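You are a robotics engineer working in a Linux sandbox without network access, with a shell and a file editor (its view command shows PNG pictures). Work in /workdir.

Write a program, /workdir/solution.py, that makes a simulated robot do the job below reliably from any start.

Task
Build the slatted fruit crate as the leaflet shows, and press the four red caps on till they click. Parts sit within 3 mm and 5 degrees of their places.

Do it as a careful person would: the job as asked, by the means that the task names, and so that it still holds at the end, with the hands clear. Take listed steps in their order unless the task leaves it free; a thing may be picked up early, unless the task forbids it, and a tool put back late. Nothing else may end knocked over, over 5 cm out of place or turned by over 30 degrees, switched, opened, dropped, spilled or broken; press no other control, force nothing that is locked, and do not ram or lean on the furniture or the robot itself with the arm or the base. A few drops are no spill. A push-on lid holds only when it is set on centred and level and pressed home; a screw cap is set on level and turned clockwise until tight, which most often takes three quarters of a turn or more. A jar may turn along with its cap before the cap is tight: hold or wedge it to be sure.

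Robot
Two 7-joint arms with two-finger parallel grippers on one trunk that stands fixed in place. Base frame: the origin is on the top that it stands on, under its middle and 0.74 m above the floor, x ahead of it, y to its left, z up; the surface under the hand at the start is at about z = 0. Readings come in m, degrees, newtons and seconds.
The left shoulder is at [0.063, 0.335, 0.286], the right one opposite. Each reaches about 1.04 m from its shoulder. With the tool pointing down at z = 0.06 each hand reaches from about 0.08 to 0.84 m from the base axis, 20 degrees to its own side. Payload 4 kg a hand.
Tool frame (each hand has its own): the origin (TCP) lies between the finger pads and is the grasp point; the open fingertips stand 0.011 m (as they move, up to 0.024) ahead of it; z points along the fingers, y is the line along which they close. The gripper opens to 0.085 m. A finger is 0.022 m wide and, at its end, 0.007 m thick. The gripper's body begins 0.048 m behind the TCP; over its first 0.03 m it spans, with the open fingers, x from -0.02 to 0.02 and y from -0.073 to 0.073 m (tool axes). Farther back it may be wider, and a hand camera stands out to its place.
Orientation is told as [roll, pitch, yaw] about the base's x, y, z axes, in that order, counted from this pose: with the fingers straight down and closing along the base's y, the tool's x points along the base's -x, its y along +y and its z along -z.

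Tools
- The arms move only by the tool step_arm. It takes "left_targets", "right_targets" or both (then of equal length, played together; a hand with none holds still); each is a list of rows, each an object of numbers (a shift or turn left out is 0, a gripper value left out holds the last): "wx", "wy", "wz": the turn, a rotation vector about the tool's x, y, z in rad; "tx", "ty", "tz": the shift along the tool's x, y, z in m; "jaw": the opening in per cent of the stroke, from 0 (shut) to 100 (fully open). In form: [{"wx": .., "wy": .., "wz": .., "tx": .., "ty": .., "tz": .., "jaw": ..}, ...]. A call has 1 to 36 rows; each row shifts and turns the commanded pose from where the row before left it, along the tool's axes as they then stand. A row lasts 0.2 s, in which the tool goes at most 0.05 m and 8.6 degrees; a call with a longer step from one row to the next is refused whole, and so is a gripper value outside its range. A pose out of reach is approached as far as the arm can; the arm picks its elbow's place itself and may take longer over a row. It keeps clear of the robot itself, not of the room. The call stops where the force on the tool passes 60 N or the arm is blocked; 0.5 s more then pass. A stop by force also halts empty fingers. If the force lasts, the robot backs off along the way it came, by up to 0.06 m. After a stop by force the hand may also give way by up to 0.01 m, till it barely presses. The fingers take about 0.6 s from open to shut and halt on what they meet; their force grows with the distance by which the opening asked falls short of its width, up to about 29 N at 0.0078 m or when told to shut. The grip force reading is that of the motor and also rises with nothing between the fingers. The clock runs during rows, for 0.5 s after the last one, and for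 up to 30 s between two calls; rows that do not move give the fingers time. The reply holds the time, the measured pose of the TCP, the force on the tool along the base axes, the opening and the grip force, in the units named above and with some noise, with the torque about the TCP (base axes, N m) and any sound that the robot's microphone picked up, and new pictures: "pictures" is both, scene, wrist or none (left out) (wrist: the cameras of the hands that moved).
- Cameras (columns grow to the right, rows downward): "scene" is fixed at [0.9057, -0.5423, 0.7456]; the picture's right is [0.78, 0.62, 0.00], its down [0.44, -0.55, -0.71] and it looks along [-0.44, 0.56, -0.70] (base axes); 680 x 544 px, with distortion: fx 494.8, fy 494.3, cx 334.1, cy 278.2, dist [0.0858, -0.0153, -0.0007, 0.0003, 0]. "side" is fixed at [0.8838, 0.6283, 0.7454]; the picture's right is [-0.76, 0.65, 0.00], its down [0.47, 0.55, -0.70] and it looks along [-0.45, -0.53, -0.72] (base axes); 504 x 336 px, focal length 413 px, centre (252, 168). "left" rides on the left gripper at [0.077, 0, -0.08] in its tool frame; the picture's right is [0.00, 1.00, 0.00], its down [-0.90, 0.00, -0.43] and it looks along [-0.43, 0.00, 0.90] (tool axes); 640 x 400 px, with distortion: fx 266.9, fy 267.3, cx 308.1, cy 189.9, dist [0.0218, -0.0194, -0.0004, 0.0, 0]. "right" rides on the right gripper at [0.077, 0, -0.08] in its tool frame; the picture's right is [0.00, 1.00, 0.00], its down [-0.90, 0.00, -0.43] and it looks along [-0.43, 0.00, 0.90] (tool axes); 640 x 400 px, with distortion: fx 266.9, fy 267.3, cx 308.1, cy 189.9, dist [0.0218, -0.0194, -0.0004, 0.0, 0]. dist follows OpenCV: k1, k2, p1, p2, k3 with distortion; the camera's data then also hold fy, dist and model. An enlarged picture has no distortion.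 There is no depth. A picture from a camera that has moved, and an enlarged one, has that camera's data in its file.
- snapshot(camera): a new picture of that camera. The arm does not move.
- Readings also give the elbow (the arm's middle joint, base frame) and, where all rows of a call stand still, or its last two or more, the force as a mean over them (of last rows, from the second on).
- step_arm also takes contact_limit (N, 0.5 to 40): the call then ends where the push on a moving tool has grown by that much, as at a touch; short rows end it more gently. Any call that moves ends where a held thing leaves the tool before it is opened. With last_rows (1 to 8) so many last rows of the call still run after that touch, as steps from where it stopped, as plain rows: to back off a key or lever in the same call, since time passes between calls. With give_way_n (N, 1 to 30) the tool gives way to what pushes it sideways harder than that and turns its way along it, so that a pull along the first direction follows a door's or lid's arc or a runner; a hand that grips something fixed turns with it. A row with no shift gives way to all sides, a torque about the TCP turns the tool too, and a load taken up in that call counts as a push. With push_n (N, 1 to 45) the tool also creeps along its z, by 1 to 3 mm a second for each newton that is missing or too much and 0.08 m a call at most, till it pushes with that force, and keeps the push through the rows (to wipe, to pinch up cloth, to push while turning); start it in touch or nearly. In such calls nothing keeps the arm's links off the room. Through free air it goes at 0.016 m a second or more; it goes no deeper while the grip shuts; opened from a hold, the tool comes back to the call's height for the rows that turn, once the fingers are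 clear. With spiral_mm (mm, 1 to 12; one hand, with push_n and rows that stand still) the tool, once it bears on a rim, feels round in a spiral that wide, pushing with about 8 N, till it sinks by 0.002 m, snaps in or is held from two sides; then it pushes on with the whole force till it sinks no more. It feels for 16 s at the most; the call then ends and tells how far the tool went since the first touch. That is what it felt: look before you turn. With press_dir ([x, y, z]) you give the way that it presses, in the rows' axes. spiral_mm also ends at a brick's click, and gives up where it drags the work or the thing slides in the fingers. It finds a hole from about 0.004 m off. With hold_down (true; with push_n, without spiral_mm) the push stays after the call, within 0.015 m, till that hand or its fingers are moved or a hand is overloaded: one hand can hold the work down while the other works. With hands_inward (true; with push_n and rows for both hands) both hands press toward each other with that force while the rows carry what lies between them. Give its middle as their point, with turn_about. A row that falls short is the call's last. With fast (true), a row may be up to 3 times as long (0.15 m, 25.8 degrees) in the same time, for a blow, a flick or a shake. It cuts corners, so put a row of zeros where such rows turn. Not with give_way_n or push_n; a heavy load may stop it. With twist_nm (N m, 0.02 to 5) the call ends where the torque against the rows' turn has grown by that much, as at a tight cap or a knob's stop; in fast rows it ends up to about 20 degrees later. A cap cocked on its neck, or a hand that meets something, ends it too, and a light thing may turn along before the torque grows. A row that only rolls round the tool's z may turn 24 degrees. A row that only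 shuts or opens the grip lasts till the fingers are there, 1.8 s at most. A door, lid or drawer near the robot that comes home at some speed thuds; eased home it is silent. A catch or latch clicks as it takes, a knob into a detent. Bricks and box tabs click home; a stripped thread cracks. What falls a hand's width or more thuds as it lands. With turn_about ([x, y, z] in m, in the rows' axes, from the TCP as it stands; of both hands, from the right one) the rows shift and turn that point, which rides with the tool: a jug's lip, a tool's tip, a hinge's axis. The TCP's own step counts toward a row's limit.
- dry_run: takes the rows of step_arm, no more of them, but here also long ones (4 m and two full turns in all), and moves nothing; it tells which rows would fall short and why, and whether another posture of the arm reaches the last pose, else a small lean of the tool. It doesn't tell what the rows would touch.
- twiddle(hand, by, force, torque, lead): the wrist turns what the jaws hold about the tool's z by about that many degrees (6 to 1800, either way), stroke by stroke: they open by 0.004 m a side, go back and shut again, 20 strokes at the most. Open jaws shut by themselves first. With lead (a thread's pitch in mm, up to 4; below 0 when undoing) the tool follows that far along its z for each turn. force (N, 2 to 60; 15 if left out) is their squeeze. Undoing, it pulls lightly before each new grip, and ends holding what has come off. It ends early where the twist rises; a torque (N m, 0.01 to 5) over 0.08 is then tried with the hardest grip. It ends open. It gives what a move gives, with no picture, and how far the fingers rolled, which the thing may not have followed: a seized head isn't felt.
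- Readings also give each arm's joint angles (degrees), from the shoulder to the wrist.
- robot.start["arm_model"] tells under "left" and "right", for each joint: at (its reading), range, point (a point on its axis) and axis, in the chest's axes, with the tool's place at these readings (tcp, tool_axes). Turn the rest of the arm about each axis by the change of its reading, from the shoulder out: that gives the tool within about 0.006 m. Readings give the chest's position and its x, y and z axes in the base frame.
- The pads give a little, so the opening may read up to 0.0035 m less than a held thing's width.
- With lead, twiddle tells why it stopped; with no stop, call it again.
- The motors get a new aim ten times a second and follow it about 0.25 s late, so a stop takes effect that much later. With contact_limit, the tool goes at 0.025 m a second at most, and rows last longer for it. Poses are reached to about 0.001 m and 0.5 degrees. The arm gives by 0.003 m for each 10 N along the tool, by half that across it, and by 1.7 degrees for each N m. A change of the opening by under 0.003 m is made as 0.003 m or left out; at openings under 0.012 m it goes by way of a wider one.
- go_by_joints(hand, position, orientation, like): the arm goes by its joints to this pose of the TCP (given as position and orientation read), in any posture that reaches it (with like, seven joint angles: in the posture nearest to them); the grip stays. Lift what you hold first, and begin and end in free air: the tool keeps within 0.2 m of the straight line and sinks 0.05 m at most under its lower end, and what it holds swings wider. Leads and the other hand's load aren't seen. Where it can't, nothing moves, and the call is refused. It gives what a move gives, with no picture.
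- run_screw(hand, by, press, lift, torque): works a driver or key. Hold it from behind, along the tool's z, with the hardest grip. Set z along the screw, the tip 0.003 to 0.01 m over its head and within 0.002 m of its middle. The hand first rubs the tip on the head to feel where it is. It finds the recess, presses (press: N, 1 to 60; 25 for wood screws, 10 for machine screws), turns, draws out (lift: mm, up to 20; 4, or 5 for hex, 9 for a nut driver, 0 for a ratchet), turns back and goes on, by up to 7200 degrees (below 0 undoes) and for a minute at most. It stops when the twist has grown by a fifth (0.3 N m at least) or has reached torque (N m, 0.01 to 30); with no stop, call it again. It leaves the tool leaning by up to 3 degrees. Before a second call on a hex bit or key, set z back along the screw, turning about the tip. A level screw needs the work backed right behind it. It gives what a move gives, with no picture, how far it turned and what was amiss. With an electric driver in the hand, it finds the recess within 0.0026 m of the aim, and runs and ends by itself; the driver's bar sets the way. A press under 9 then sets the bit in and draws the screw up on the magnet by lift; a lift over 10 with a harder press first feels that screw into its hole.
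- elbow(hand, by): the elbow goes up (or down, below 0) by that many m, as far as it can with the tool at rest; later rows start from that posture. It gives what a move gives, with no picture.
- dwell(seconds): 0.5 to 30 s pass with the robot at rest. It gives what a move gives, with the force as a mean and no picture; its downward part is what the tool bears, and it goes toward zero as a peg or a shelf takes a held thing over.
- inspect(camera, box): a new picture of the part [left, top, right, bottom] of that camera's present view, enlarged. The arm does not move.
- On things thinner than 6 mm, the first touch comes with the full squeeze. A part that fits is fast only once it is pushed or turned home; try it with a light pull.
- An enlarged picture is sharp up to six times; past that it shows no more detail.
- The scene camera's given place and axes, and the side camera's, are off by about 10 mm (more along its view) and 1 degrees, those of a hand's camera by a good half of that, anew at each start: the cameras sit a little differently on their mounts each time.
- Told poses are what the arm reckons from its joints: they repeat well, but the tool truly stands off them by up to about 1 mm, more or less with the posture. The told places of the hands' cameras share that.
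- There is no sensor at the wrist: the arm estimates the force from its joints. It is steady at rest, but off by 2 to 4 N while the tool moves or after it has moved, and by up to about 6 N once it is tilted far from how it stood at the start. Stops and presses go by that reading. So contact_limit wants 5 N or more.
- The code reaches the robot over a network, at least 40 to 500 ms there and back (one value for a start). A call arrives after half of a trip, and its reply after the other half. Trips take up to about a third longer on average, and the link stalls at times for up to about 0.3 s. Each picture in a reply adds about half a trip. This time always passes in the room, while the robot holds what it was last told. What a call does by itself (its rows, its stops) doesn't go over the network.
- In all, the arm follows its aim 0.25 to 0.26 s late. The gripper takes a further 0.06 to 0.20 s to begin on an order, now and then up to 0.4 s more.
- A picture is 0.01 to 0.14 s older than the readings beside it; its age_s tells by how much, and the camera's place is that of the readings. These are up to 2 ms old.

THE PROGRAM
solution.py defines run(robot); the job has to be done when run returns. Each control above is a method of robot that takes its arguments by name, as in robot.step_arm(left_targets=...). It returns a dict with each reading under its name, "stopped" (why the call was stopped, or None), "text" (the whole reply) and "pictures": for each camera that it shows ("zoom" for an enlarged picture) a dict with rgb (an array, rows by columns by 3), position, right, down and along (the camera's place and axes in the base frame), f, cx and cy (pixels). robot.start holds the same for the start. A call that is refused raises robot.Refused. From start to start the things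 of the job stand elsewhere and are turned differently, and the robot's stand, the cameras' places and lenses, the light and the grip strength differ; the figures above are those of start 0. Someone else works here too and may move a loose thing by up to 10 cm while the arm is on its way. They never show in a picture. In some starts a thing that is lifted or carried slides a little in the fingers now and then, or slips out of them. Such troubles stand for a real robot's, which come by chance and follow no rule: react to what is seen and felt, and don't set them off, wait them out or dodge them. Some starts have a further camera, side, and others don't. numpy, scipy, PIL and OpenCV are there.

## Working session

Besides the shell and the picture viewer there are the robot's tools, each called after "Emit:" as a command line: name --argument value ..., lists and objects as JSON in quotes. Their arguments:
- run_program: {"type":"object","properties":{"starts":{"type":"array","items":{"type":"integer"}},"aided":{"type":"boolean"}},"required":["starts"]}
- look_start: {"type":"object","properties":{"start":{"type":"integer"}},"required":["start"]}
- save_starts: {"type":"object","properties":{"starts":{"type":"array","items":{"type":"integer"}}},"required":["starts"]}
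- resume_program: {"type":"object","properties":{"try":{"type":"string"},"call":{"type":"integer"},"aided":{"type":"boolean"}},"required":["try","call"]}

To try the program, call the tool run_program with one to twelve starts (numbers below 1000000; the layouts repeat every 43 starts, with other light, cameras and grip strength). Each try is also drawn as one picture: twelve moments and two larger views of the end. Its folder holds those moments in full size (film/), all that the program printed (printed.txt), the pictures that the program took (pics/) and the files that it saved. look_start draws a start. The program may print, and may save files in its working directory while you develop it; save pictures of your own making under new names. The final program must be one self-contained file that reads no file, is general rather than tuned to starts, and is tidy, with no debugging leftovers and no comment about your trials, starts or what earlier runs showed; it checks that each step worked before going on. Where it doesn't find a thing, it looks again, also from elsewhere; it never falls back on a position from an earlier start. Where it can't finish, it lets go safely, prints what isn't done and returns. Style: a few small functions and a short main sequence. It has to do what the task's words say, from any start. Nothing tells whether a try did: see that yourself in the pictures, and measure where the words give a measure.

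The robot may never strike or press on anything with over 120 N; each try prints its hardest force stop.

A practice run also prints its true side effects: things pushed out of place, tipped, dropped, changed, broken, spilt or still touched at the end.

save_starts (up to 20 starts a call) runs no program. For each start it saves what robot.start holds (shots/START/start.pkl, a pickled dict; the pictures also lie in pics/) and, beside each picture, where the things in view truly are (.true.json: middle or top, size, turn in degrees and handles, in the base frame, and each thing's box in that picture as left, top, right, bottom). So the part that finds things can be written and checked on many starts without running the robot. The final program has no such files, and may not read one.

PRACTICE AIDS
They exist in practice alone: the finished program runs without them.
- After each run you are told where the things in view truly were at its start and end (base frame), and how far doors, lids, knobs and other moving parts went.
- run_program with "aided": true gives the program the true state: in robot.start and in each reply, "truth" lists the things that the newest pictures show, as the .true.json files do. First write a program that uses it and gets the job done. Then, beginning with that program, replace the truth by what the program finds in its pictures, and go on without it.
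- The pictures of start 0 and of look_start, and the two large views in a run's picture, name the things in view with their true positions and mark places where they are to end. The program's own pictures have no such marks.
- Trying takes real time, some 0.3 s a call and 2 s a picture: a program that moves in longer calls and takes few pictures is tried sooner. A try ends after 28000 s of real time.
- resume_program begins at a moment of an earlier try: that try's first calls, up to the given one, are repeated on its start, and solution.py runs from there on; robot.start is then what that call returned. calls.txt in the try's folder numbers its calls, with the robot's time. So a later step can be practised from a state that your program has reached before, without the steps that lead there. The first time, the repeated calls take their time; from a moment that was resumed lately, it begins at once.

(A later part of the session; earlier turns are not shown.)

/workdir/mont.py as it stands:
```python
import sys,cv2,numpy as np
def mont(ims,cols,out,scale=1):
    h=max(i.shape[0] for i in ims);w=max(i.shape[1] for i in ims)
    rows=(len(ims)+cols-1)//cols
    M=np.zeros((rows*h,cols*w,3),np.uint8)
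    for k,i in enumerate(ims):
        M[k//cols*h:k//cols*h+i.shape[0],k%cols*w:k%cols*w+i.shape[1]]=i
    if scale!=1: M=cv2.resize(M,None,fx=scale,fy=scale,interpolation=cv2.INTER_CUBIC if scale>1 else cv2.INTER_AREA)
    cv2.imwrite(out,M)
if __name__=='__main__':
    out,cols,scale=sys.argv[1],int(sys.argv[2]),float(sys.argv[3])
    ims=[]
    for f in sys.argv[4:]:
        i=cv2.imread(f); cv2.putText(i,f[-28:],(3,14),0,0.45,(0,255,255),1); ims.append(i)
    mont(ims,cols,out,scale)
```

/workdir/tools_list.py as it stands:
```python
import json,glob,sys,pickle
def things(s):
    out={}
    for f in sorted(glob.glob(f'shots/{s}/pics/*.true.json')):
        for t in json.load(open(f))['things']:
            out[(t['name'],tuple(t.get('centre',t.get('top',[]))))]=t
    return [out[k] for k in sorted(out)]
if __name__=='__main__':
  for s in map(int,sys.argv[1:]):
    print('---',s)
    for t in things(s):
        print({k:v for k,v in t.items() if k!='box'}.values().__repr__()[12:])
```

```bash
cd /workdir && cat src/30_vision.py src/40_search.py
```

```text
# ---------------------------------------------------------------- measuring in pictures

# Colours as log(red / green) and log(green / blue) against the table top, lit and shaded.
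HUES = {"table": [(0, 0), (0.14, 0.06), (-0.03, 0.1)], "blue": [(-0.28, -0.3), (-0.4, -0.15)],
        "green": [(-0.5, 0.43)], "pale": [(0.13, 0.28), (0.2, 0.45), (0.25, 0.65)],
        "brown": [(0.36, 0.42), (0.45, 0.65), (0.55, 0.95)], "red": [(1.0, 0.1)]}
LABEL = {name: k for k, name in enumerate([*HUES, "black"])}
LIKENESS = np.array([[1 if a == b else 0.4 * ({a, b} == {"pale", "brown"}) for a in LABEL] for b in LABEL])
SURE = 0.5  # A thing is taken to be there when this share of its outline is seen.


class View:
    """An undistorted picture, its camera's pose, a colour label per pixel and the hands in it."""

    def __init__(self, picture, place, white=1, hands=()):
        self.pose, self.hands = place, hands
        self.f, self.centre = picture["f"], np.array([picture["cx"], picture["cy"]]) - 0.3
        self.image = ((picture["rgb"] + 4.0) / white).astype(np.float32)
        self.size = np.array(self.image.shape[1::-1])
        smooth = cv2.GaussianBlur(self.image, (0, 0), 0.9)
        red, green, blue = np.log(smooth).transpose(2, 0, 1)
        off = [np.min([(red - green - a) ** 2 + 0.5 * (green - blue - b) ** 2 for a, b in hues], 0)
               for hues in HUES.values()]
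        self.labels = np.argmin(off, 0).astype(np.uint8)
        self.labels[(smooth.max(2) < 0.4) & (self.labels == LABEL["table"])] = LABEL["black"]

    @property
    def eye(self):
        return self.pose[:3, 3]

    def project(self, points):
        local = apply(inv(self.pose), points)
        return self.f * local[..., :2] / np.maximum(local[..., 2:], 1) + self.centre

    def shows(self, points, others=()):
        pixels = self.project(points)
        seen = ((pixels > 3) & (pixels < self.size - 4)).all(-1)
        for thing in (*self.hands, *others):
            if seen.any():
                seen[seen] = ~thing.hides(self.eye, points[seen], slack=0 if thing in self.hands else 3)
        return seen

    def index(self, pixels):
        u, v = np.moveaxis(np.clip(np.rint(pixels), 0, self.size - 1).astype(int), -1, 0)
        return v, u

    def covered(self, things):
        """A mask of the pixels that the things fill."""
        mask = np.zeros_like(self.labels)
        for thing in things:
            for corners in self.project(apply(thing.pose, thing.shape.box_corners)):
                cv2.fillConvexPoly(mask, cv2.convexHull(np.rint(corners).astype(np.int32)), 1)
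        return cv2.dilate(mask, np.ones((5, 5))) > 0

    def table_colour(self):
        points = grid(*WORK_SPACE[:2], [0])
        pixels = self.image[self.index(self.project(points[self.shows(points)]))]
        plain = (pixels.min(1) > 0.62 * pixels.max(1)) & (pixels.sum(1) > np.median(pixels.sum(1)))
        return np.median(pixels[plain], 0)


def visible_edges(view, thing, others):
    """The thing's edge points that the view shows: place, way across the edge, and whether on the outline."""
    shape, turn = thing.shape, thing.pose[:3, :3]
    points, m, n = thing.points, shape.edges[:, 1] @ turn.T, shape.edges[:, 2] @ turn.T
    ray, outside = unit(view.eye - points), points + 0.25 * (m + n)
    facing = (dot(m, ray) > 0.03).astype(int) + (dot(n, ray) > 0.03)
    keep = (facing == 1) | ((facing == 2) & (dot(m, n) < 0.5))
    keep[keep] = view.shows(outside[keep], [other for other in others if other is not thing])
    keep[keep] = ~thing.hides(view.eye, outside[keep])
    points, m, n, ray, outline = points[keep], m[keep], n[keep], ray[keep], facing[keep] == 1
    across = unit(np.cross(np.cross(m, n), ray))
    across *= np.where(dot(across, m + n) < 0, -1, 1)[:, None]
    core = points - shape.bevel * (m + n) / (1 + dot(m, n))[:, None]
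    return core + shape.bevel * np.where(outline[:, None], across, unit(m + n)), across, outline


class Scan:
    """The colour steps that a view shows within some reach (mm) across a thing's edges."""

    def __init__(self, view, thing, others, reach):
        self.view, self.thing = view, thing
        self.points, self.across, self.outline = visible_edges(view, thing, others)
        self.offsets = self.strength = np.zeros((0, 1))
        pixels = view.project(self.points)
        normal = unit((self.across @ view.pose[:3, :3])[:, :2])
        self.scale = dot(view.project(self.points + 0.1 * self.across) - pixels, normal) * 10
        if len(pixels):
            self.find_steps(pixels, normal, reach)

    def find_steps(self, pixels, normal, reach):
        half, inside = int(min(reach * np.median(self.scale), 90)) + 6, min(0.4, 1 / reach)
        line = pixels[:, None] + np.arange(-half, half + 1)[:, None] * normal[:, None]
        along = normal[:, None, ::-1] * (1, -1) * np.clip(0.3 * self.scale, 0.6, 3)[:, None, None]
        profile = np.mean([cv2.remap(self.view.image, (line + k * along).astype(np.float32), None, cv2.INTER_LINEAR,
                                     borderMode=cv2.BORDER_REPLICATE) for k in range(-2, 3)], 0)
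        slope = norm(ndimage.gaussian_filter1d(profile, 1.2, 1, order=1), axis=2)
        before, here, after = slope[:, 2:-4], slope[:, 3:-3], slope[:, 4:-2]
        contrast = (here / (norm(profile[:, 3:-3], axis=2) + 0.15)) ** 2
        own = LIKENESS[LABEL[self.thing.shape.colour], self.view.labels[self.view.index(line)]]
        inner, outer = own[:, :-6], own[:, 6:]
        fitting = np.where(self.outline[:, None], inner * (1 - (1 - inside) * outer), inside * np.maximum(inner, outer))
        strength = ((here > before) & (here >= after)) * contrast / (contrast + 0.02 ** 2) * (inside / 10 + fitting)
        between = np.clip(0.5 * (before - after) / np.minimum(before - 2 * here + after, -1e-9), -1, 1)
        offsets = (np.arange(3 - half, half - 2) + between) / self.scale[:, None]
        best = np.argsort(-strength, axis=1)[:, :5]
        self.offsets, self.strength = (np.take_along_axis(a, best, 1) for a in (offsets, strength))

    def levers(self, about):
        """How far each edge point moves across its edge for a shift and turn in the given axes."""
        across = self.across @ about[:3, :3]
        return np.c_[across, np.radians(np.cross(apply(inv(about), self.points), across))]

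    def match(self, moved, spread):
        """For each edge point, the offset of the likeliest step, its weight and its spread."""
        spread = np.hypot(spread, 0.7 / self.scale)
        weights = self.strength * np.exp(-0.5 * ((self.offsets - moved[:, None]) / spread[:, None]) ** 2)
        best = np.arange(len(weights)), weights.argmax(1)
        return self.offsets[best], weights[best], spread


class Freedom:
    """Things or views whose poses may be off by one shift and turn, in the given axes or each in its own."""

    def __init__(self, members, shift, turn, axes=None):
        self.members, self.axes = members, axes
        self.doubt = np.r_[np.ones(3) * shift, np.ones(3) * turn]

    def about(self, member):
        return member.pose if self.axes is None else self.axes

    def levers(self, scan):
        if scan.view in self.members:
            return -scan.levers(self.about(scan.view))
        return scan.levers(self.about(scan.thing)) * (scan.thing in self.members)

    def move(self, change):
        for member in self.members:
            member.pose = self.about(member) @ pose(change[:3], change[3:]) @ inv(self.about(member)) @ member.pose


def solve(scans, freedoms, off, spreads):
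    """The changes of the freedoms, already off their expected values, that lay the edges on the steps."""
    levers = [np.hstack([freedom.levers(scan) for freedom in freedoms]) for scan in scans]
    prior = 10 / np.concatenate([freedom.doubt for freedom in freedoms]) ** 2
    change = np.zeros(len(prior))
    for spread in spreads:
        normal, pull = np.diag(prior), -prior * off
        for scan, lever in zip(scans, levers):
            offset, weight, width = scan.match(lever @ change, spread)
            weighted = lever.T * weight / np.minimum(width, 1) ** 2
            normal, pull = normal + weighted @ lever, pull + weighted @ offset
        change = np.linalg.solve(normal, pull)
    return change


def adjust(things, views, freedoms, others=(), reach=4):
    """Moves the freedoms till the things' edges, which may be off by the reach, agree with the views."""
    rounds, off = 2 + (reach > 2) + (reach > 5), np.zeros(6 * len(freedoms))
    covers = {*things, *others}
    for spreads in np.geomspace(reach / 2, 0.15, 4 * rounds).reshape(rounds, 4):
        scans = [Scan(view, thing, covers, 2 * spreads[0]) for view in views for thing in things]
        change = solve([scan for scan in scans if len(scan.points)], freedoms, off, spreads)
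        off += change
        for freedom, own in zip(freedoms, change.reshape(-1, 6)):
            freedom.move(own)


def agreement(thing, views, others=(), spread=0.5):
    """The share of the thing's visible outline that the views show where it is expected."""
    found = []
    for view in views:
        scan = Scan(view, thing, others, 2 * spread)
        found += list(scan.match(np.zeros(len(scan.points)), spread)[1][scan.outline] > 0.2)
    return sum(found) / (len(found) + 2)


def fit(thing, views, others=(), reach=4):
    adjust([thing], views, [Freedom([thing], reach, 3 * reach)], others, reach)
    return agreement(thing, views, others)


# ---------------------------------------------------------------- finding things

CELL = 3
WORK_SPACE = np.arange(270, 830, CELL), np.arange(-690, 690, CELL), np.arange(1, 150, CELL)
ORIGIN = np.array([axis[0] for axis in WORK_SPACE])


class Hull:
    """The cells over the table that the views do not see through, and the colours in which they are seen."""

    def __init__(self, views):
        self.views, self.cells = views, grid(*WORK_SPACE).astype(np.float32)
        self.labels, through = [self.sure_labels(view) for view in views], np.zeros(len(self.cells))
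        for view, labels in zip(views, self.labels):
            through += labels[view.index(view.project(self.cells))] == LABEL["table"]
            self.cells, through = self.cells[through < 2], through[through < 2]

    @staticmethod
    def sure_labels(view):
        table = view.labels == LABEL["table"]
        unsure = view.covered(view.hands) | (table & ~ndimage.binary_erosion(table, np.ones((3, 3))))
        return np.where(np.pad(~unsure[1:-1, 1:-1], 1), view.labels, LABEL["black"])

    def field(self, colour, known=()):
        """For each cell, how far the views agree that it holds something of the colour that is not yet known."""
        own, seen, ground = np.zeros((3, len(self.cells)))
        for view, labels in zip(self.views, self.labels):
            index = view.index(view.project(self.cells))
            explained = view.covered([thing for thing in known if thing.shape.colour == colour])
            own += (labels[index] == LABEL[colour]) * np.where(explained[index], 0.2, 1)
            seen += labels[index] != LABEL["black"]
            ground += (labels[index] <= LABEL["blue"]) & (labels[index] != LABEL[colour])
        field = np.zeros([len(axis) for axis in WORK_SPACE], np.float32)
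        field[tuple(np.rint((self.cells - ORIGIN) / CELL).astype(int).T)] = own / (seen + 1) * 0.4 ** ground
        return field


def seeds(shape, field, probes, flat, random, count=20000):
    """Random poses, most of them lying square, that have a point of the shape in a well filled cell."""
    tilts = random.uniform(0, 360, (count, 2)) * (not flat)
    tilts[:count // 2] = tilts[:count // 2] // 90 * 90
    turns = Rotation.from_euler("xyz", np.c_[tilts, random.uniform(0, 360, count)], degrees=True).as_matrix()
    layers = field[:, :, :int(shape.bounds[1, 2] // CELL)] if flat else field
    cells = np.argwhere(layers >= 0.5 * layers.max()) * CELL + ORIGIN
    return (random.choice(cells, count) - dot(turns, random.choice(probes, (count, 1)))) * (1, 1, not flat), turns


def search(shape, field, flat=False):
    """The pose in which the shape lies most fully within the field, by many random climbs."""
    random, free = np.random.default_rng(int(field.sum())), np.array([[(1, 1, not flat)], [(not flat, not flat, 1)]])
    probes = random.permutation(shape.points - 2 * unit(shape.edges[:, 1] + shape.edges[:, 2]))[:80]
    arms = np.sqrt(dot(probes, probes)[:, None] - probes ** 2).max(0)

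    def scores(at, turns):
        points = at[:, None] + probes @ turns.transpose(0, 2, 1)
        return ndimage.map_coordinates(field, np.moveaxis((points - ORIGIN) / CELL, -1, 0), order=1).mean(1)

    at, turns = seeds(shape, field, probes, flat, random)
    score = scores(at, turns)
    for count, step in ((1500, 8), (300, 4), (60, 2), (10, 1)):
        at, turns, score = (a[np.argsort(-score)[:count]] for a in (at, turns, score))
        for _ in range(30):
            shift, turn = random.normal(0, step, (2, count, 3)) * random.integers(2, size=(2, count, 3)) * free
            tried = at + dot(turns, shift[:, None]), turns @ Rotation.from_rotvec(turn / arms).as_matrix()
            new = scores(*tried)
            better = new > score
            at[better], turns[better], score[better] = tried[0][better], tried[1][better], new[better]
    return pose(at[score.argmax()], Rotation.from_matrix(turns[score.argmax()]).as_rotvec(degrees=True))


def flat_freedom(things, shift):
    return Freedom(things, (shift, shift, 0.5), (0.1, 0.1, shift / 2), things[0].pose)


def find_tray(hull, known):
    """The board and fittings of a tray that is not yet known, and the slats that are in its slots."""
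    place, tries = search(POST_TRAY.board, hull.field("blue", known), flat=True), []
    for model, yaw in product((WOOD_TRAY, POST_TRAY), (0, 180)):
        things = [Thing(shape, place @ turned(z=yaw)) for shape in (model.board, model.fittings)]
        for reach in (30, 6):
            adjust(things[:1], hull.views, [flat_freedom(things, reach)], known, reach)
        tries.append((sum(agreement(thing, hull.views, known) for thing in things), model, things))
    _, model, things = max(tries, key=lambda t: t[0])
    slats = [Thing(shape, things[0].pose @ slot) for shape, slot in model.slots]
    return things, [slat for slat in slats if fit(slat, hull.views, known + things + slats) > SURE]


def recognise(part, views, known):
    """Fits the part, also in the poses that look much like its own, and tells how well it agrees."""
    known, best = [thing for thing in known if thing is not part], -1
    for change in (pose(), *LOOK_ALIKE[part.shape]):
        other = Thing(part.shape, part.pose @ change)
        if (score := fit(other, views, known, reach=10)) > best:
            best, part.pose = score, other.pose
    log("recognise", part.shape.name, round(best, 2), part.at, part.pose[:3, 2])
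    return fit(part, views, known)


def find_part(shape, hull, known):
    """A part of the shape that is not among the known things, if there is one."""
    field = hull.field(shape.colour, known)
    clumps, _ = ndimage.label(field > 0.25)
    furniture = 1 + np.flatnonzero(np.bincount(clumps[:, :, -1].flat)[1:] > 200)
    field[np.isin(clumps, furniture)] = 0
    for _ in range(4):
        place = search(shape, field)
        part = Thing(shape, pose(place[:3, 3]) if shape is CAP else place)
        if recognise(part, hull.views, known) > SURE:
            return part
        cells = np.argwhere(field > 0)
        field[tuple(cells[Thing(shape, place).gap(cells * CELL + ORIGIN) < 2].T)] *= 0.6
    return None
```

```bash
cd /workdir && cat src/50_robot.py src/60_plan.py
```

```text
# ---------------------------------------------------------------- the robot

MOUNT = pose((77, 0, -80), (0, -25.47, 0)) @ turned(z=90)
WRIST, REACH = 309.5, 728  # From the TCP to the wrist, and at most from there to the shoulder.
CLEAR = 135  # Nothing on the table but the leaflet is as high as this.


def rows_between(a, b, step):
    """The rows that take the tool from one pose to another, and one more in which it comes to rest."""
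    start, end = stance(a), stance(b)
    shift, yaw, lean = (norm(e - s) for s, e in zip(start, end))
    shares = np.linspace(0, 1, 2 + int(max(shift / step, (yaw + lean) / 8)))
    way = [hanging(*(s + share * (e - s) for s, e in zip(start, end))) for share in shares]
    steps = [twist(inv(p) @ q) * np.repeat((0.001, np.pi / 180), 3) for p, q in zip(way, way[1:])]
    return [dict(zip(("tx", "ty", "tz", "wx", "wy", "wz"), s.tolist())) for s in steps] + [{}]


def camera_pose(picture):
    axes = Rotation.from_matrix(np.c_[picture["right"], picture["down"], picture["along"]])
    return pose(1000 * np.array(picture["position"]), axes.as_rotvec(degrees=True))


class Camera:
    """A camera, fixed or riding on a hand, that truly sits off its told pose by some error."""

    def __init__(self, robot, name, hands, carrier=None):
        self.robot, self.name, self.hands, self.carrier = robot, name, hands, carrier
        self.whole = View(robot.start["pictures"][name], camera_pose(robot.start["pictures"][name]))
        self.white, self.error = self.whole.table_colour(), pose()
        self.told = self.whole.pose

    def look(self, points=None):
        """A new view, enlarged round the points if there are any."""
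        if self.carrier:
            self.told = self.carrier.pose @ MOUNT
        self.whole.pose = self.told @ self.error
        low, high = np.zeros(2), self.whole.size
        if points is not None:
            pixels = np.clip(self.whole.project(points), low, high)
            half = np.clip((np.ptp(pixels, axis=0) / high).max() + 0.05, 1 / 6, 1) * high / 2
            middle = np.clip((pixels.min(0) + pixels.max(0)) / 2, half, high - half)
            low, high = middle - half, middle + half
        picture = self.robot.inspect(camera=self.name, box=np.r_[low, high].astype(int).tolist())["pictures"]["zoom"]
        bodies = [Thing(gripper(round(hand.width), hand is not self.carrier), hand.pose) for hand in self.hands]
        return View(picture, self.whole.pose, self.white, bodies)


class Hand:
    def __init__(self, robot, name, side):
        self.robot, self.name, self.side = robot, name, side
        self.camera = self.load = self.hold = None
        self.shoulder = 1000 * np.add(robot.start["chest position"], robot.start["arm_model"][name]["point"][1])
        self.read(robot.start)

    def read(self, reply):
        turn = Rotation.from_euler("xyz", reply[f"{self.name}_orientation"], degrees=True)
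        now = pose(1000 * np.array(reply[f"{self.name}_position"]), turn.as_rotvec(degrees=True)) @ turned(y=180)
        if self.load:
            self.load.pose = now @ inv(self.pose) @ self.load.pose
        self.pose, self.width = now, 1000 * reply[f"{self.name}_width"]
        self.force, self.stopped, self.text = np.array(reply[f"{self.name}_ft_force"]), reply["stopped"], reply["text"]

    def play(self, rows, **options):
        for first in range(0, len(rows), 36):
            self.read(self.robot.step_arm(**{f"{self.name}_targets": rows[first:first + 36]}, **options))
            if self.load and self.width < self.hold.grip.width - 4.5:
                lost, self.load = self.load, None
                raise Setback(f"the {lost.shape.name} slipped out of the fingers")
            if self.stopped:
                break

    def unwind(self):
        """Rolls the wrist from where it starts to the middle of its range."""
        arm = self.robot.start["arm_model"][self.name]
        self.play([{"wz": -np.radians(arm["at"][6]) * np.dot(arm["axis"][6], self.pose[:3, 2]) / 12}] * 12)

    def jaw(self, width):
        self.play([{"jaw": width / 0.85}, {}, {}])

    def move(self, *way, step=40, **options):
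        """Goes through the poses and tells whether it got to the last."""
        self.play([row for a, b in zip((self.pose, *way), way) for row in rows_between(a, b, step)] + [{}], **options)
        return not self.stopped and abs(twist(inv(way[-1]) @ self.pose)).max() < 3

    def travel(self, tool):
        """Goes up, across and down to a pose, so that the hand and its load pass over everything."""
        points = gripper(round(self.width)).points
        if self.load:
            points = np.r_[points, apply(inv(self.pose), self.load.corners)]
        ends = self.pose, tool
        height = max(CLEAR + end[2, 3] - apply(end, points)[:, 2].min() for end in ends)
        across = self.move(*(raised(end, max(height - end[2, 3], 0)) for end in ends))
        if not across or (height > tool[2, 3] and not self.move(tool, step=5, contact_limit=12)):
            raise Setback(f"the {self.name} arm did not get through: {self.stopped or 'out of reach'}")

    def carrying(self, place):
        """The tool pose that has the load in this pose."""
        return place @ inv(self.load.pose) @ self.pose

    def stretch(self, tool):
        return apply(tool, -WRIST * UP) - self.shoulder

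    def within_reach(self, tool):
        out = self.stretch(tool)
        return pose(unit(out * (1, 1, 0)) * min(REACH - 35 - norm(out), 0) * 1.1) @ tool

    def strain(self, tool, steepest=42):
        """How awkward a pose is for the arm, with the way up from it; infinite if it cannot be taken."""
        (_, yaw, lean), out = stance(tool), self.stretch(raised(tool, max(220 - tool[2, 3], 0)))
        roll = yaw - np.degrees(np.arctan2(out[1], out[0]))
        if norm(lean) > steepest or abs(yaw) > 125 or abs(roll) > 145 or not 280 < norm(out) < REACH:
            return np.inf
        return (norm(lean) / 15) ** 2 + (yaw / 110) ** 4 + (roll / 120) ** 4 + 2 * (norm(out) / REACH) ** 40


# ---------------------------------------------------------------- choosing grips

Grip = namedtuple("Grip", "cost pose width")
Hold = namedtuple("Hold", "cost hand grip opening")
Plan = namedtuple("Plan", "cost part first last meeting")
Seat = namedtuple("Seat", "shape pose depth")


def grips(width, tips, turn=pose()):
    """Grips across a model's y, or a turned y; a tip is the fingertips' x and z, their slant and a cost."""
    return [Grip(cost, turn @ pose((x, 0, z), (0, slant, 0)) @ pose(fingertip(width) * UP, (180, 0, 0)), width)
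            for x, z, slant, cost in tips]


def side_slat_grips(in_view):
    """From above, where the camera sees the slat's end if it can be, or by the edges when it lies flat."""
    spots = [(in_view + shift, abs(shift) / 10) for shift in (0, 25, -25, -50)]
    return (grips(6, [(x, z, slant, cost + z / 3) for x, cost in spots for z in (-5, 5) for slant in SLANTS])
            + grips(30, [(x, -1.8, 0, abs(x) / 20) for x in (0, 18, -18, 36, -36)], turned(x=90)))


SLANTS = 0, 12, -12, 24, -24, 35, -35
GRIPS = {
    LONG_SLAT: side_slat_grips(30),
    FLOOR_SLAT: grips(32, [(x, z, slant, abs(x) / 15 + z / 2) for x in (0, 25, -25, 50, -50) for z in (-7, -2.5)
                           for slant in SLANTS[:3]]) + grips(8, [(x, 3, 0, 2) for x in (0, 50, -50)], turned(x=90)),
    END_SLAT: side_slat_grips(2),
    POST: grips(26, [(0, z, slant, z / 5) for z in (16, 28) for slant in SLANTS])
    + grips(26, [(x * side, z, slant * side, 5 + x / 4 + abs(z) / 20) for side in (1, -1) for z in (-25, -10, 5, 25)
                 for x, slant in ((-8, 70), (-8, 90), (-8, 110), (-8, 130), (4.5, 90), (8, 90))]),
    CAP: grips(36, [(-slant / 7, -5 + abs(slant) / 5.5, slant, 0) for slant in SLANTS]),
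}


def cheapest(choices):
    return min((c for c in choices if c and c.cost < np.inf), key=lambda c: c.cost, default=None)


def crowding(thing, obstacles):
    rooms = np.array([clearance(thing, obstacle) for obstacle in obstacles])
    return np.inf if rooms.min() < 0.6 else (6 / rooms - 1).sum()


def best_hold(hand, grip, part, obstacles):
    """The easiest way for the hand to have this grip on the part, if there is any."""
    best, turns = None, [turn @ grip.pose for turn in part.shape.alike]
    for strain, k in sorted((grip.cost + hand.strain(part.pose @ turn), k) for k, turn in enumerate(turns)):
        for opening, cost in ((grip.width + play, strain + 18 / play) for play in (12, 6, 4)):
            if cost < (best.cost if best else np.inf):
                tool = part.pose @ turns[k] @ pose((fingertip(grip.width) - fingertip(opening)) * UP)
                cost += crowding(Thing(gripper(opening), tool), [thing for thing in obstacles if thing is not part])
                best = cheapest([best, Hold(cost, hand, grip._replace(pose=turns[k]), opening)])
    return best


def meeting(shape, first, last):
    """Poses in mid-air in which two hands have these holds on one part, if there are any."""
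    for turn in shape.alike:
        tools = first.grip.pose, turn @ last.grip.pose
        up, left = unit(-tools[0][:3, 2] - tools[1][:3, 2]), unit(tools[1][:3, 2] - tools[0][:3, 2]) * first.hand.side
        place = pose((500, 0, 250))
        place[:3, :3] = np.cross(left, up), left, up
        bodies = [Thing(gripper(hold.grip.width + 12), place @ tool) for hold, tool in zip((first, last), tools)]
        if (60 < angle(tools[0][:3, 2], tools[1][:3, 2]) < 140 and clearance(*bodies) > 4
                and all(hold.hand.strain(body.pose, 70) < np.inf for hold, body in zip((first, last), bodies))):
            return [body.pose for body in bodies]
    return None


def holds(hands, part, obstacles):
    every = {(hand, k): best_hold(hand, grip, part, obstacles)
             for hand in hands for k, grip in enumerate(GRIPS[part.shape])}
    return {key: hold for key, hold in every.items() if hold}


def best_plan(hands, parts, goal, obstacles):
    """The easiest way to get one of the parts to the goal, in one hand or by passing it to the other."""
    ends = holds(hands, goal, obstacles)
    plans = [Plan(first.cost + last.cost + 12 * (a != b), part, first, last, None)
             for part in parts for a, first in holds(hands, part, obstacles).items()
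             for b, last in ends.items() if a == b or first.hand is not last.hand]
    for plan in sorted(plans, key=lambda plan: plan.cost):
        if plan.first.hand is plan.last.hand:
            return plan
        if tools := meeting(goal.shape, plan.first, plan.last):
            return plan._replace(meeting=tools)
    return None


def ring(z):
    return [*(Seat(END_SLAT, pose((x, 0, z), (0, 0, 90)), 121 - z) for x in (-115, 115)),
            *(Seat(LONG_SLAT, pose((0, y, z)), 121 - z) for y in (-87, 87))]


CORNERS = list(product((-115, 115), (-87, 87)))
SEATS = [*(Seat(FLOOR_SLAT, pose((x, 0, 16), (0, 0, 90)), 8) for x in (-75, -25, 25, 75)),
         *(Seat(POST, pose((x, y, 58)), 14) for x, y in CORNERS), *ring(40), *ring(80),
         *(Seat(CAP, pose((x, y, 108)), 9) for x, y in CORNERS)]
```

```bash
cd /workdir && cat src/70_bench.py src/80_work.py dev/hooks.py dev/lib.py
```

```text
# ---------------------------------------------------------------- keeping track of the bench

def wall(name, place, *spans):
    return Thing(Shape(name, "table", [box(*spans)], step=100), place)


class Bench:
    """The robot, and what is known of the things before it."""

    def __init__(self, robot):
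        self.hands = [Hand(robot, "right", -1), Hand(robot, "left", 1)]
        for hand in self.hands:
            hand.camera = Camera(robot, hand.name, self.hands, hand)
            hand.unwind()
        self.scene = Camera(robot, "scene", self.hands)
        self.frame = Thing(FRAME, search(FRAME, Hull([self.scene.look()]).field("brown"), flat=True))
        self.fitted, self.trays, self.loose = {}, [], []

    @property
    def crate(self):
        return [self.frame, *self.fitted.values()]

    @property
    def things(self):
        return self.crate + self.trays + self.loose

    @property
    def extent(self):
        corners = np.vstack([thing.corners for thing in (self.frame, *self.trays)])
        return corners.min(0), corners.max(0)

    @property
    def obstacles(self):
        low, high = self.extent
        return [*self.things, wall("table", pose(), 3000, 3000, (-100, 0)),
                wall("leaflet", pose((low[0] - 10, self.frame.at[1], 0), (0, -18, 0)), (-300, 0), 700, (0, 280)),
                wall("furniture", pose((500, high[1] + 220, 0)), 1000, (0, 300), (0, 300))]

    def missing(self):
        return [shape for shape in GRIPS for _ in range(4 - sum(thing.shape is shape for thing in self.things))]

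    def goal(self, seat):
        """The part as it is to sit; slats and caps go by their posts, which have some play."""
        goal = Thing(seat.shape, self.frame.pose @ seat.pose)
        tops = np.array([apply(inv(goal.pose) @ post.pose, 43 * UP) for post in self.crate
                         if post.shape is POST and seat.pose[2, 3] > 20 and clearance(goal, post) < 3])
        if len(tops) and seat.shape is not POST:
            slope = np.polyfit(tops[:, 0], tops[:, 1], 1)[0] if len(tops) == 2 else 0
            goal.pose = goal.pose @ pose(tops.mean(0) * (1, 1, 0), np.degrees(slope) * UP)
        return goal

    def park(self, *, but=None):
        for hand in self.hands:
            rest = hanging((370, self.frame.at[1] + 520 * hand.side, 300))
            if hand is not but and norm(twist(inv(rest) @ hand.pose)) > 50:
                hand.travel(rest)


def look_around(bench, hand, spot, points=None, height=210, lean=0):
    """Views of a spot from three sides."""
    bench.park(but=hand)
    sides, views = [(-80, 70, 90), (70, 0, 0), (-80, -70, -90)], []
    for x, y, yaw in sides[::1 if stance(hand.pose)[1] > 0 else -1]:
        at = max(spot[0] + x, 370), spot[1] + y, height
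        hand.travel(hand.within_reach(hanging(at, yaw, (-lean * np.sign(yaw), 0))))
        if hand.width < 80 and not hand.load:
            hand.jaw(85)
        views.append(hand.camera.look(points))
    return views


def place_crate(bench, views):
    """Puts the crate's model where the views show the frame."""
    seen = search(FRAME, Hull(views).field("brown"), flat=True)
    change = min((seen @ turned(z=yaw) @ inv(bench.frame.pose) for yaw in (0, 180)), key=lambda c: -c[0, 0])
    for thing in bench.crate:
        thing.pose = change @ thing.pose


def calibrate_hand(bench, hand, views):
    """Finds how the hand's camera truly sits, from its views of the frame."""
    told = views[0].pose @ inv(hand.camera.error)
    if agreement(bench.frame, views, bench.crate, spread=1.5) < SURE:
        place_crate(bench, views)
    for reach in (25, 8, 2):
        adjust([bench.frame], views, [Freedom(views, 6, 1), flat_freedom(bench.crate, 10)], bench.crate, reach)
    log("calibrate", hand.name, twist(inv(told) @ views[0].pose), agreement(bench.frame, views, bench.crate))
    if agreement(bench.frame, views, bench.crate) < SURE:
        raise Setback(f"the {hand.name} camera does not find the frame")
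    hand.camera.error = inv(told) @ views[0].pose


def calibrate_scene(bench):
    """Finds where the scene camera truly is, from the things that the hands' cameras have measured."""
    view = bench.scene.look(grid(*np.transpose(bench.extent)))
    if agreement(bench.frame, [view], bench.things, spread=1.5) < SURE:
        view.pose = pose(bench.frame.at - search(FRAME, Hull([view]).field("brown"), flat=True)[:3, 3]) @ view.pose
    for reach in (25, 8, 2):
        adjust(bench.things, [view], [Freedom([view], 20, 2)], reach=reach)
    bench.scene.error = inv(bench.scene.told) @ view.pose
    log("scene", twist(bench.scene.error), agreement(bench.frame, [view], bench.things))
    show("scene", [view], bench.things)


def take_stock(bench, hull):
    for shape in dict.fromkeys(bench.missing()):
        while shape in bench.missing() and (part := find_part(shape, hull, bench.things)):
            bench.loose.append(part)


def survey(bench):
    """Finds everything afresh: the crate and what sits in it, the trays and the loose parts."""
    views, bench.trays, bench.loose = [], [], []
    for hand in bench.hands:
        own = look_around(bench, hand, bench.frame.at, height=190, lean=18)
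        own += look_around(bench, hand, bench.frame.at + (30, 285 * hand.side, 0))
        calibrate_hand(bench, hand, own)
        views += own
    check_crate(bench, views)
    hull = Hull(views)
    for _ in range(2):
        things, slats = find_tray(hull, bench.things)
        bench.trays, bench.loose = bench.trays + things, bench.loose + slats
    take_stock(bench, hull)
    for x, y in ((110, 390), (170, 200), (-60, 370), (170, -200), (40, -400)):
        if bench.missing():
            views += look_around(bench, bench.hands[y > 0], bench.frame.at + (x, y, 0))
            take_stock(bench, Hull(views))
    show("survey", views, bench.things)
    if bench.missing():
        raise Setback(f"a {bench.missing()[0].name} is nowhere to be seen")
    calibrate_scene(bench)


def misfit(part, goal):
    """How far a part is from its goal, as the larger of the shift and the turn."""
    return min(norm(twist(inv(goal.pose) @ part.pose @ turn).reshape(2, 3) * [(1, 1, 1), (1, 1, part.shape is not CAP)],
                    axis=1).max() for turn in part.shape.alike)


def check_crate(bench, views):
    """Measures the crate; a part that is not seen in its seat no longer counts as fitted."""
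    adjust([bench.frame], views, [flat_freedom(bench.crate, 3)], bench.things)
    for number, part in list(bench.fitted.items()):
        adjust([part], views, [Freedom([part], 1, 1)], bench.things)
        goal = Thing(part.shape, bench.frame.pose @ SEATS[number].pose)
        log("check", number, round(agreement(part, views, bench.things), 2), round(misfit(part, goal), 2), apply(inv(goal.pose), part.at))
        if agreement(part, views, bench.things) < 0.3 or misfit(part, goal) > 2:
            del bench.fitted[number]


# ---------------------------------------------------------------- handling parts

def in_hand(hand, reach):
    """A part can slide and swivel between the pads, but hardly across them."""
    return Freedom([hand.load], (reach, 0.5, reach), (0.4, reach, 0.2), hand.pose @ pose(12 * UP))


def grasp(bench, part, hold):
    hand = hold.hand
    hand.jaw(hold.opening)
    hand.travel(part.pose @ hold.grip.pose @ pose(-45 * UP))
    view = hand.camera.look(part.corners)
    adjust([part], [view], [Freedom([part], (2, 2, 0.1), 0.01, view.pose)], bench.things)
    log("grasp", part.shape.name, part.at, agreement(part, [view], bench.things))
    show("grasp", [view], [part], bench.things)
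    if agreement(part, [view], bench.things, spread=1) < 0.35:
        raise Setback(f"the {part.shape.name} is no longer where it was")
    tool = part.pose @ hold.grip.pose
    if not hand.move(tool, step=3, contact_limit=8):
        hand.move(hand.pose @ pose(-1.5 * UP))
    if norm(hand.pose[:3, 3] - tool[:3, 3]) > 5:
        raise Setback(f"the fingers are blocked on their way to the {part.shape.name}")
    hand.jaw(0)
    if abs(hand.width - hold.grip.width) > 4:
        hand.jaw(hold.opening)
        raise Setback(f"the fingers missed the {part.shape.name}")
    hand.load, hand.hold, part.pose = part, hold, hand.pose @ inv(hold.grip.pose)


def release(hand):
    hand.load = None
    hand.jaw(hand.hold.opening)
    hand.move(hand.pose @ pose(-45 * UP), step=8)


def pass_over(bench, plan):
    giver, taker = plan.first.hand, plan.last.hand
    giver.travel(plan.meeting[0])
    taker.jaw(plan.last.grip.width + 14)
    taker.travel(plan.meeting[1] @ pose(-80 * UP))
    views = [hand.camera.look(plan.part.corners) for hand in (giver, taker)]
    adjust([plan.part], views, [in_hand(giver, 15), Freedom(views[1:], 1, 0.01)], reach=15)
    show("pass", views, [plan.part])
    grip = plan.last.grip._replace(pose=plan.first.grip.pose @ inv(plan.meeting[0]) @ plan.meeting[1])
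    grasp(bench, plan.part, plan.last._replace(grip=grip, opening=grip.width + 14))
    release(giver)


def sight(bench, hand, seat, reach):
    """Measures the part in the hand against the crate, from the hand's camera and from the scene camera."""
    part, goal = hand.load, bench.goal(seat)
    points = np.r_[part.corners, apply(raised(goal.pose, seat.depth), grid(*(seat.shape.bounds.T + (-20, 20))))]
    views = [hand.camera.look(points), bench.scene.look(points)]
    posts = [Freedom([post], (0.2, 0.2, 0.05), 0.2) for post in bench.crate if post.shape is POST]
    adjust(bench.crate, views, [flat_freedom(bench.crate, 1), Freedom(views[1:], (2, 2, 0.5), 0.01), *posts], bench.things, 3)
    adjust([part], views, [in_hand(hand, reach)], bench.things, reach)
    log("sight", part.shape.name, "slip", twist(inv(hand.pose) @ part.pose @ hand.hold.grip.pose), "frame", twist(bench.frame.pose), np.array([agreement(t, [v], bench.things) for t in (part, bench.frame) for v in views]))
    show("sight", views, [part, *bench.crate], bench.things)
    return agreement(part, views, bench.things) > 0.4


def line_up(hand, place):
    """The arm lands a little differently each time: lands again till the load is well over its place."""
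    for tries in range(20):
        off = abs(apply(inv(place), hand.load.corners) - hand.load.shape.corners)[:, :2]
        off = off[hand.load.corners[:, 2] < hand.load.at[2]].max()
        log("line_up", round(off, 2), twist(inv(place) @ hand.load.pose))
        if off < 0.2 + 0.015 * tries:
            break
        tool = hand.carrying(place)
        hand.move(raised(tool, 4) @ pose((2, 2, 0), (0.6, 0.6, 0.6)), tool)


def lower(hand, by, step, **options):
    """Lowers the hand, and tells how much of the way is left."""
    aim = raised(hand.pose, -by)
    hand.move(aim, step=step, **options)
    log("lower", by, twist(inv(aim) @ hand.pose), hand.force)
    return hand.pose[2, 3] - aim[2, 3]


def insert(bench, hand, seat, turn):
    """Sets the part in the hand into its seat; turn is the way round that it is to sit."""
    def place(height):
        return raised(bench.goal(seat).pose @ turn, height)

    hand.travel(hand.carrying(place(seat.depth + 25)))
    for attempt in range(6):
        if not sight(bench, hand, seat, 15):
            continue
        hand.move(hand.carrying(place(seat.depth + 25)), hand.carrying(place(seat.depth + 3)), step=4, contact_limit=10)
        if sight(bench, hand, seat, 3):
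            line_up(hand, place(seat.depth + 3))
            lower(hand, 8, 1, contact_limit=6)
            if not hand.stopped and lower(hand, hand.load.at[2] - place(-1)[2, 3], 2, contact_limit=10) < 2.5:
                return
        hand.move(raised(hand.pose, place(seat.depth + 25)[2, 3] - hand.load.at[2]), step=5)
    raise Setback(f"the {seat.shape.name} does not go into its seat")


def fit_part(bench, number):
    seat = SEATS[number]
    goal, parts = bench.goal(seat), [part for part in bench.loose if part.shape is seat.shape]
    plan = best_plan(bench.hands, parts, goal, bench.obstacles)
    part = plan.part
    views = look_around(bench, plan.first.hand, part.at, apply(part.pose, grid(*(part.shape.bounds.T + (-15, 15)))))
    if recognise(part, views, bench.things) < SURE:
        raise Setback(f"the {part.shape.name} is no longer where it was")
    show("close", views, [part], bench.things)
    plan = best_plan(bench.hands, [part], goal, bench.obstacles)
    log("plan", number, plan.cost, [(h.hand.name, h.opening, stance(t.pose @ h.grip.pose)) for h, t in ((plan.first, part), (plan.last, goal))])
    bench.park(but=plan.first.hand)
    grasp(bench, part, plan.first)
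    plan.first.hand.move(raised(plan.first.hand.pose, 30), step=4)
    if plan.meeting:
        pass_over(bench, plan)
    hand = plan.last.hand
    bench.park(but=hand)
    insert(bench, hand, seat, plan.last.grip.pose @ inv(hand.hold.grip.pose))
    hand.hold = plan.last
    release(hand)
    bench.loose.remove(part)
    bench.fitted[number] = part
    views = look_around(bench, hand, bench.frame.at, np.vstack([thing.corners for thing in bench.crate]), height=230)
    show("check", views, bench.crate)
    check_crate(bench, views)
    if number not in bench.fitted:
        raise Setback(f"the {part.shape.name} does not sit right")


def run(robot):
    bench = Bench(robot)
    survey(bench)
    for number in range(len(SEATS)):
        fit_part(bench, number)
    bench.park()


import pickle as _pk, time as _time, traceback as _tb
np.set_printoptions(precision=2, suppress=True, linewidth=220, legacy='1.25')
_S = dict(n=0, t=0, f=None)
def log(*a):
    print(f"[{_S['n']} {_S['t']:.0f}s]", *[round(float(x), 2) if isinstance(x, float) else x for x in a], file=_S['f'], flush=True)
def show(tag, views, things, others=()):
    pack = lambda ts: [(t.shape.name, t.pose.copy()) for t in ts]
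    _pk.dump(dict(n=_S['n'], tag=tag, things=pack(things), others=pack([t for t in others if t not in things]),
                  views=[(v.n, v.pose.copy(), v.white, v.state) for v in views]), _S['p']); _S['p'].flush()
class _Robot:
    def __init__(s, robot): s.r, s.start = robot, robot.start
    def __getattr__(s, name):
        def call(**kw):
            r = getattr(s.r, name)(**kw); _S['n'] += 1; _S['t'] = r.get('t', _S['t'])
            extra = [l for l in r['text'].split('\n') if not l.startswith(('left', 'right', 'chest', 't:'))]
            if name != 'inspect' and (r['stopped'] or extra): log('  reply', name, r['stopped'], extra)
            return r
        return call
_look = Camera.look
def _look2(self, points=None):
    v = _look(self, points); v.n, v.white = _S['n'], self.white
    v.state = [(h.pose.copy(), h.width, h is not self.carrier) for h in self.hands]
    return v
Camera.look = _look2
_jaw = Hand.jaw
def _jaw2(self, w):
    _jaw(self, w)
    if w == 0: log('  jaw', self.name, self.width, self.force)
Hand.jaw = _jaw2
_init = Setback.__init__
def _init2(self, *a): _init(self, *a); log('SETBACK', *a)
Setback.__init__ = _init2
_run = run
def run(robot):
    _S['f'], _S['p'] = open('log.txt', 'w'), open('shows.pkl', 'wb'); t = _time.time()
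    try: _run(_Robot(robot))
    except Exception as e: log(_tb.format_exc()); print('CRASH', repr(e)[:150])
    log('end', round(_time.time() - t), 'real s; cpu', round(_time.process_time()))
import pickle,sys,time,glob,json,os
for f in sorted(glob.glob('/workdir/src/*.py')): exec(compile(open(f).read(),f,'exec'))
sys.path.insert(0,'/workdir')
from mont import mont
from tools_list import things as true_things
np.set_printoptions(precision=2,suppress=True,linewidth=200)
def campose(pic):
    T=np.eye(4);T[:3,:3]=Rotation.from_matrix(np.array([pic['right'],pic['down'],pic['along']]).T).as_matrix();T[:3,3]=1000*np.array(pic['position']);return T
def overlay(v,things,s=1,others=()):
    im=cv2.resize(np.clip(v.image[...,::-1]*190,0,255).astype(np.uint8),None,fx=s,fy=s,interpolation=cv2.INTER_CUBIC)
    for t in things:
        sc=Scan(v,t,[*things,*others],1)
        if not len(sc.points): continue
        ok=sc.match(np.zeros(len(sc.points)),.5)[1]>.12
        for p,o in zip(v.project(sc.points),ok): cv2.circle(im,tuple(np.rint(((p+.5)*s-.5)*16).astype(int)),12,(0,255,0) if o else (255,0,255),-1,cv2.LINE_AA,4)
    return im
PAL=np.array([(220,220,220),(200,120,40),(40,160,40),(130,220,240),(30,90,170),(40,40,230),(0,0,0)],np.uint8)
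def labels(v): return PAL[v.labels]
def load(s):
    run=sorted(f for f in glob.glob(f'/workdir/runs/*_start{s}/L.pkl'))[-1]
    L=pickle.load(open(run,'rb')); st=pickle.load(open(f'/workdir/shots/{s}/start.pkl','rb')); V=[]
    W={k:View(p,campose(p)).table_colour() for k,p in st['pictures'].items()}
    for l in L:
        i={'left':0,'right':1}.get(l['cam'])
        told=campose(st['pictures'][l['cam']]) if i is None else l['hands'][i][0]@MOUNT
        v=View(l['pic'],told,W[l['cam']],[Thing(gripper(round(w),k!=i),P) for k,(P,w) in enumerate(l['hands'])])
        v.told=told;v.tag=l['tag'];v.cam=l['cam'];v.truth=l['truth'];V.append(v)
    return V
SH={s.name:s for s in(FRAME,FLOOR_SLAT,LONG_SLAT,END_SLAT,POST,CAP,*WOOD_TRAY[:2],*POST_TRAY[:2])}
class Stub:
    def __init__(s,n): s.start=pickle.load(open(f'/workdir/shots/{n}/start.pkl','rb'))
def brief(T): a,y,l=stance(T); return '%d/%d'%(y,norm(l))
```

```bash
cd /workdir && grep -v line_up runs/012_start0/log.txt | tail -70 | cut -c1-260; ls runs/012_start0; ls runs/012_start0/film
```

```text
[16 34s] calibrate right [-1.48 -1.17 -4.06  0.23  0.05  0.44] 0.94
[29 67s] calibrate left [  6.39  -1.47 -12.93  -0.06  -0.78  -0.16] 0.89
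[29 67s] recognise post 0.86 [630.6  211.07  21.5 ] [ 1.   -0.03 -0.  ]
[29 67s] recognise post 0.81 [505.16 288.24  60.65] [-0.01 -0.    1.  ]
[29 67s] recognise post 0.75 [598.89 408.85  52.51] [-0.01 -0.    1.  ]
[29 67s] recognise post 0.42 [602.64 634.43  50.36] [-0.09 -0.94  0.33]
[29 67s] recognise post 0.7 [545.84 390.78  52.26] [-0.  0.  1.]
[29 67s] recognise cap 0.91 [659.42 162.8   10.48] [ 0.04 -0.23  0.97]
[29 67s] recognise cap 0.89 [595.66 340.33  15.31] [ 0.07 -0.02  1.  ]
[29 67s] recognise cap 0.9 [671.07 263.86  10.57] [ 0.24 -0.    0.97]
[29 67s] recognise cap 0.85 [321.23 363.74  10.99] [-0.31  0.01  0.95]
[30 67s] scene [ 3.41  0.68  1.66 -0.17  0.39  0.97] 0.92
[37 118s] recognise floor slat 0.98 [ 573.8  -193.72   18.85] [-0. -0.  1.]
[37 118s] plan 0 6.64 [('right', 44, (array([ 573.74, -193.78,   39.92]), -0.05786306189088464, array([ 0.15, -0.15]))), ('right', 36, (array([473.6 , -55.16,  36.78]), 9.78164826541402, array([ 0.02, -0.03])))]
[41 129s] grasp floor slat [ 573.72 -194.21   18.87] 0.98
[43 135s]   jaw right 32.0 [ 0.5 -0.1  0.4]
[48 145s] sight floor slat slip [-0.73  0.5  -0.21 -0.09 -0.05  0.15] frame [461.4   18.73  -0.78   0.    -0.1   99.78] [0.98 0.97 0.97 0.98]
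[51 148s] sight floor slat slip [-0.73  0.53 -0.06 -0.08 -0.09  0.19] frame [461.34  18.61  -0.94  -0.    -0.13  99.77] [0.98 0.98 0.97 0.99]
[70 181s] lower 8 [-0.17  0.38  0.2   0.1   0.    0.  ] [-1.2 -0.6 -0.1]
[71 183s] lower 3.92 [ 0.11  0.   -2.42 -0.1   0.1  -0.  ] [-0.4  0.   3.2]
[80 200s] check 0 0.89 0.43 [-0.34 -0.25 -0.07]
[86 213s] recognise floor slat 0.98 [ 573.38 -248.01   18.63] [-0. -0.  1.]
[86 213s] plan 1 -1.34 [('right', 44, (array([ 573.32, -248.02,   35.23]), -0.033529141292831355, array([-0.05, -0.07]))), ('right', 38, (array([465.57,  -6.68,  31.98]), 9.705439655058143, array([ 0.03, -0.11])))]
[90 224s] grasp floor slat [ 573.64 -247.97   18.53] 0.98
[92 230s]   jaw right 32.0 [-0.3 -0.4  0.2]
[97 241s] sight floor slat slip [ 0.51  0.49 -0.83 -0.03 -0.28  0.02] frame [461.54  17.51  -1.1    0.01  -0.15  99.77] [0.98 0.96 0.91 0.97]
[100 244s] sight floor slat slip [ 0.47  0.54 -0.63 -0.03 -0.26  0.01] frame [461.58  17.79  -0.89   0.03  -0.15  99.77] [0.98 0.98 0.96 0.96]
[108 259s] lower 8 [ 0.18  0.13  0.   -0.    0.   -0.  ] [-0.5  0.5 -0.8]
[109 261s] lower 3.89 [ 0.19 -0.48 -0.59 -0.    0.    0.1 ] [0.8 1.3 0.9]
[118 278s] check 0 0.87 0.54 [-0.52 -0.13 -0.02]
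[118 278s] check 1 0.88 0.8 [-0.78 -0.15 -0.06]
[124 291s] recognise floor slat 0.99 [ 573.78 -356.14   18.56] [-0. -0.  1.]
[124 291s] plan 2 -1.21 [('right', 44, (array([ 573.78, -356.18,   35.13]), -0.054621619669859456, array([ 0.15, -0.01]))), ('right', 38, (array([457.17,  42.86,  31.65]), 9.71830760463041, array([ 0.07, -0.12])))]
[128 302s] grasp floor slat [ 573.87 -356.43   18.53] 0.98
[130 308s]   jaw right 32.0 [ 0.5  1.7 -0.6]
[135 320s] sight floor slat slip [-1.58  0.46 -0.13 -0.09 -0.01  0.06] frame [461.54  17.63  -1.11   0.    -0.19  99.76] [0.96 0.98 0.98 0.96]
[138 323s] sight floor slat slip [-1.53  0.49 -0.14 -0.15 -0.    0.07] frame [461.42  17.54  -1.18   0.03  -0.19  99.76] [0.98 0.96 0.97 0.94]
[142 332s] lower 8 [-0.12  0.08 -0.    0.   -0.    0.  ] [-0.2  1.2 -0.1]
[143 333s] lower 3.89 [ 0.31 -0.05 -0.89  0.1  -0.   -0.  ] [-0.1 -0.2  1.8]
[152 351s] check 0 0.86 0.59 [-0.58 -0.1   0.01]
[152 351s] check 1 0.87 1.03 [-0.82  0.63 -0.01]
[152 351s] check 2 0.94 0.5 [-0.48  0.11 -0.08]
[158 364s] recognise floor slat 0.99 [ 573.9  -302.23   19.06] [-0.  0.  1.]
[158 364s] plan 3 6.69 [('right', 44, (array([ 573.85, -302.21,   40.13]), -0.052457699232832056, array([-0.04, -0.14]))), ('right', 36, (array([448.81,  91.87,  36.23]), 9.691821545241055, array([ 0.05, -0.12])))]
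[162 375s] grasp floor slat [ 573.76 -302.44   19.13] 0.98
[164 381s]   jaw right 32.0 [ 0.2 -0.4  0.3]
[169 392s] sight floor slat slip [-0.52  0.45  0.3   0.01 -0.46 -0.1 ] frame [461.4   17.66  -0.78  -0.06  -0.19  99.78] [0.98 0.96 0.95 0.95]
[172 395s] sight floor slat slip [-0.46  0.44  0.19 -0.01 -0.49 -0.13] frame [461.23  17.81  -1.09  -0.06  -0.2   99.77] [0.98 0.95 0.94 0.95]
[186 420s] lower 8 [ 0.09  0.12 -0.5   0.    0.   -0.  ] [ 0.5  0.4 -0.6]
[187 422s] lower 4.63 [ 0.38  0.17 -0.83  0.1   0.   -0.  ] [0.1 0.  4.9]
[191 431s]   reply step_arm None ['heard: thud']
[196 439s] check 0 0.0 0.6 [-0.59 -0.11  0.01]
[196 439s] check 1 0.09 1.11 [-0.94  0.6  -0.01]
[196 439s] check 2 0.09 0.54 [-0.53 -0.07  0.04]
[196 439s] check 3 0.03 0.8 [-0.71  0.34 -0.13]
[196 439s] SETBACK the floor slat does not sit right
[196 439s] Traceback (most recent call last):
  File "solution.py", line 1075, in run
    try: _run(_Robot(robot))
         ~~~~^^^^^^^^^^^^^^^
  File "solution.py", line 1036, in run
    fit_part(bench, number)
    ~~~~~~~~^^^^^^^^^^^^^^^
  File "solution.py", line 1029, in fit_part
    raise Setback(f"the {part.shape.name} does not sit right")
<run_path>.Setback: the floor slat does not sit right

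[196 439s] end 508 real s; cpu 67
calls.txt
film
film.png
log.txt
pics
printed.txt
shows.pkl
solution.py
00_0s.png
01_23s.png
02_59s.png
03_106s.png
04_129s.png
05_154s.png
06_192s.png
07_229s.png
08_268s.png
09_315s.png
10_392s.png
11_439s.png
```

View /workdir/start0/pics/000_scene.png

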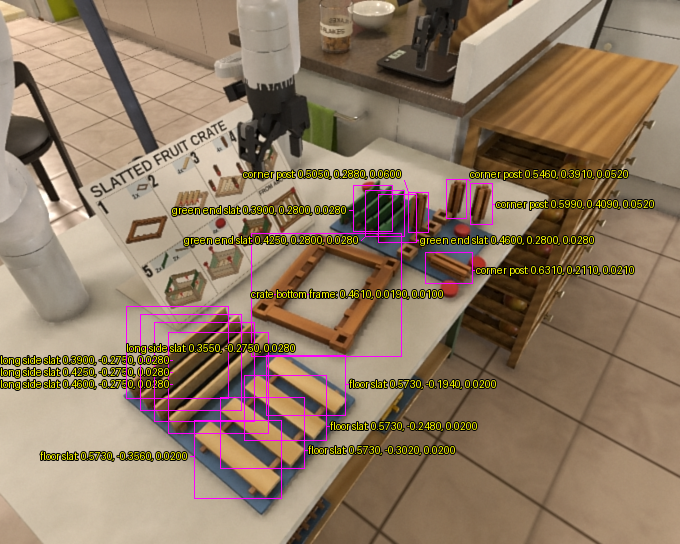

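```bash
cd /workdir && sed -n 184,197p runs/012_start0/calls.txt | cut -c1-400; cat runs/012_start0/printed.txt | cut -c1-600 | head -40; ls runs/012_start0/pics | tail -12
```

```text
184 415.6 s step_arm
185 417.3 s step_arm
186 420.1 s step_arm
187 421.7 s step_arm
188 423.2 s step_arm
189 425.4 s step_arm
190 429.2 s step_arm
191 431.1 s step_arm
192 431.2 s inspect
193 435.1 s step_arm
194 435.3 s inspect
195 439.2 s step_arm
196 439.3 s inspect
CRASH Setback('the floor slat does not sit right')
202_zoom.json
202_zoom.png
204_zoom.json
204_zoom.png
205_zoom.json
205_zoom.png
226_zoom.json
226_zoom.png
228_zoom.json
228_zoom.png
231_zoom.json
231_zoom.png
```

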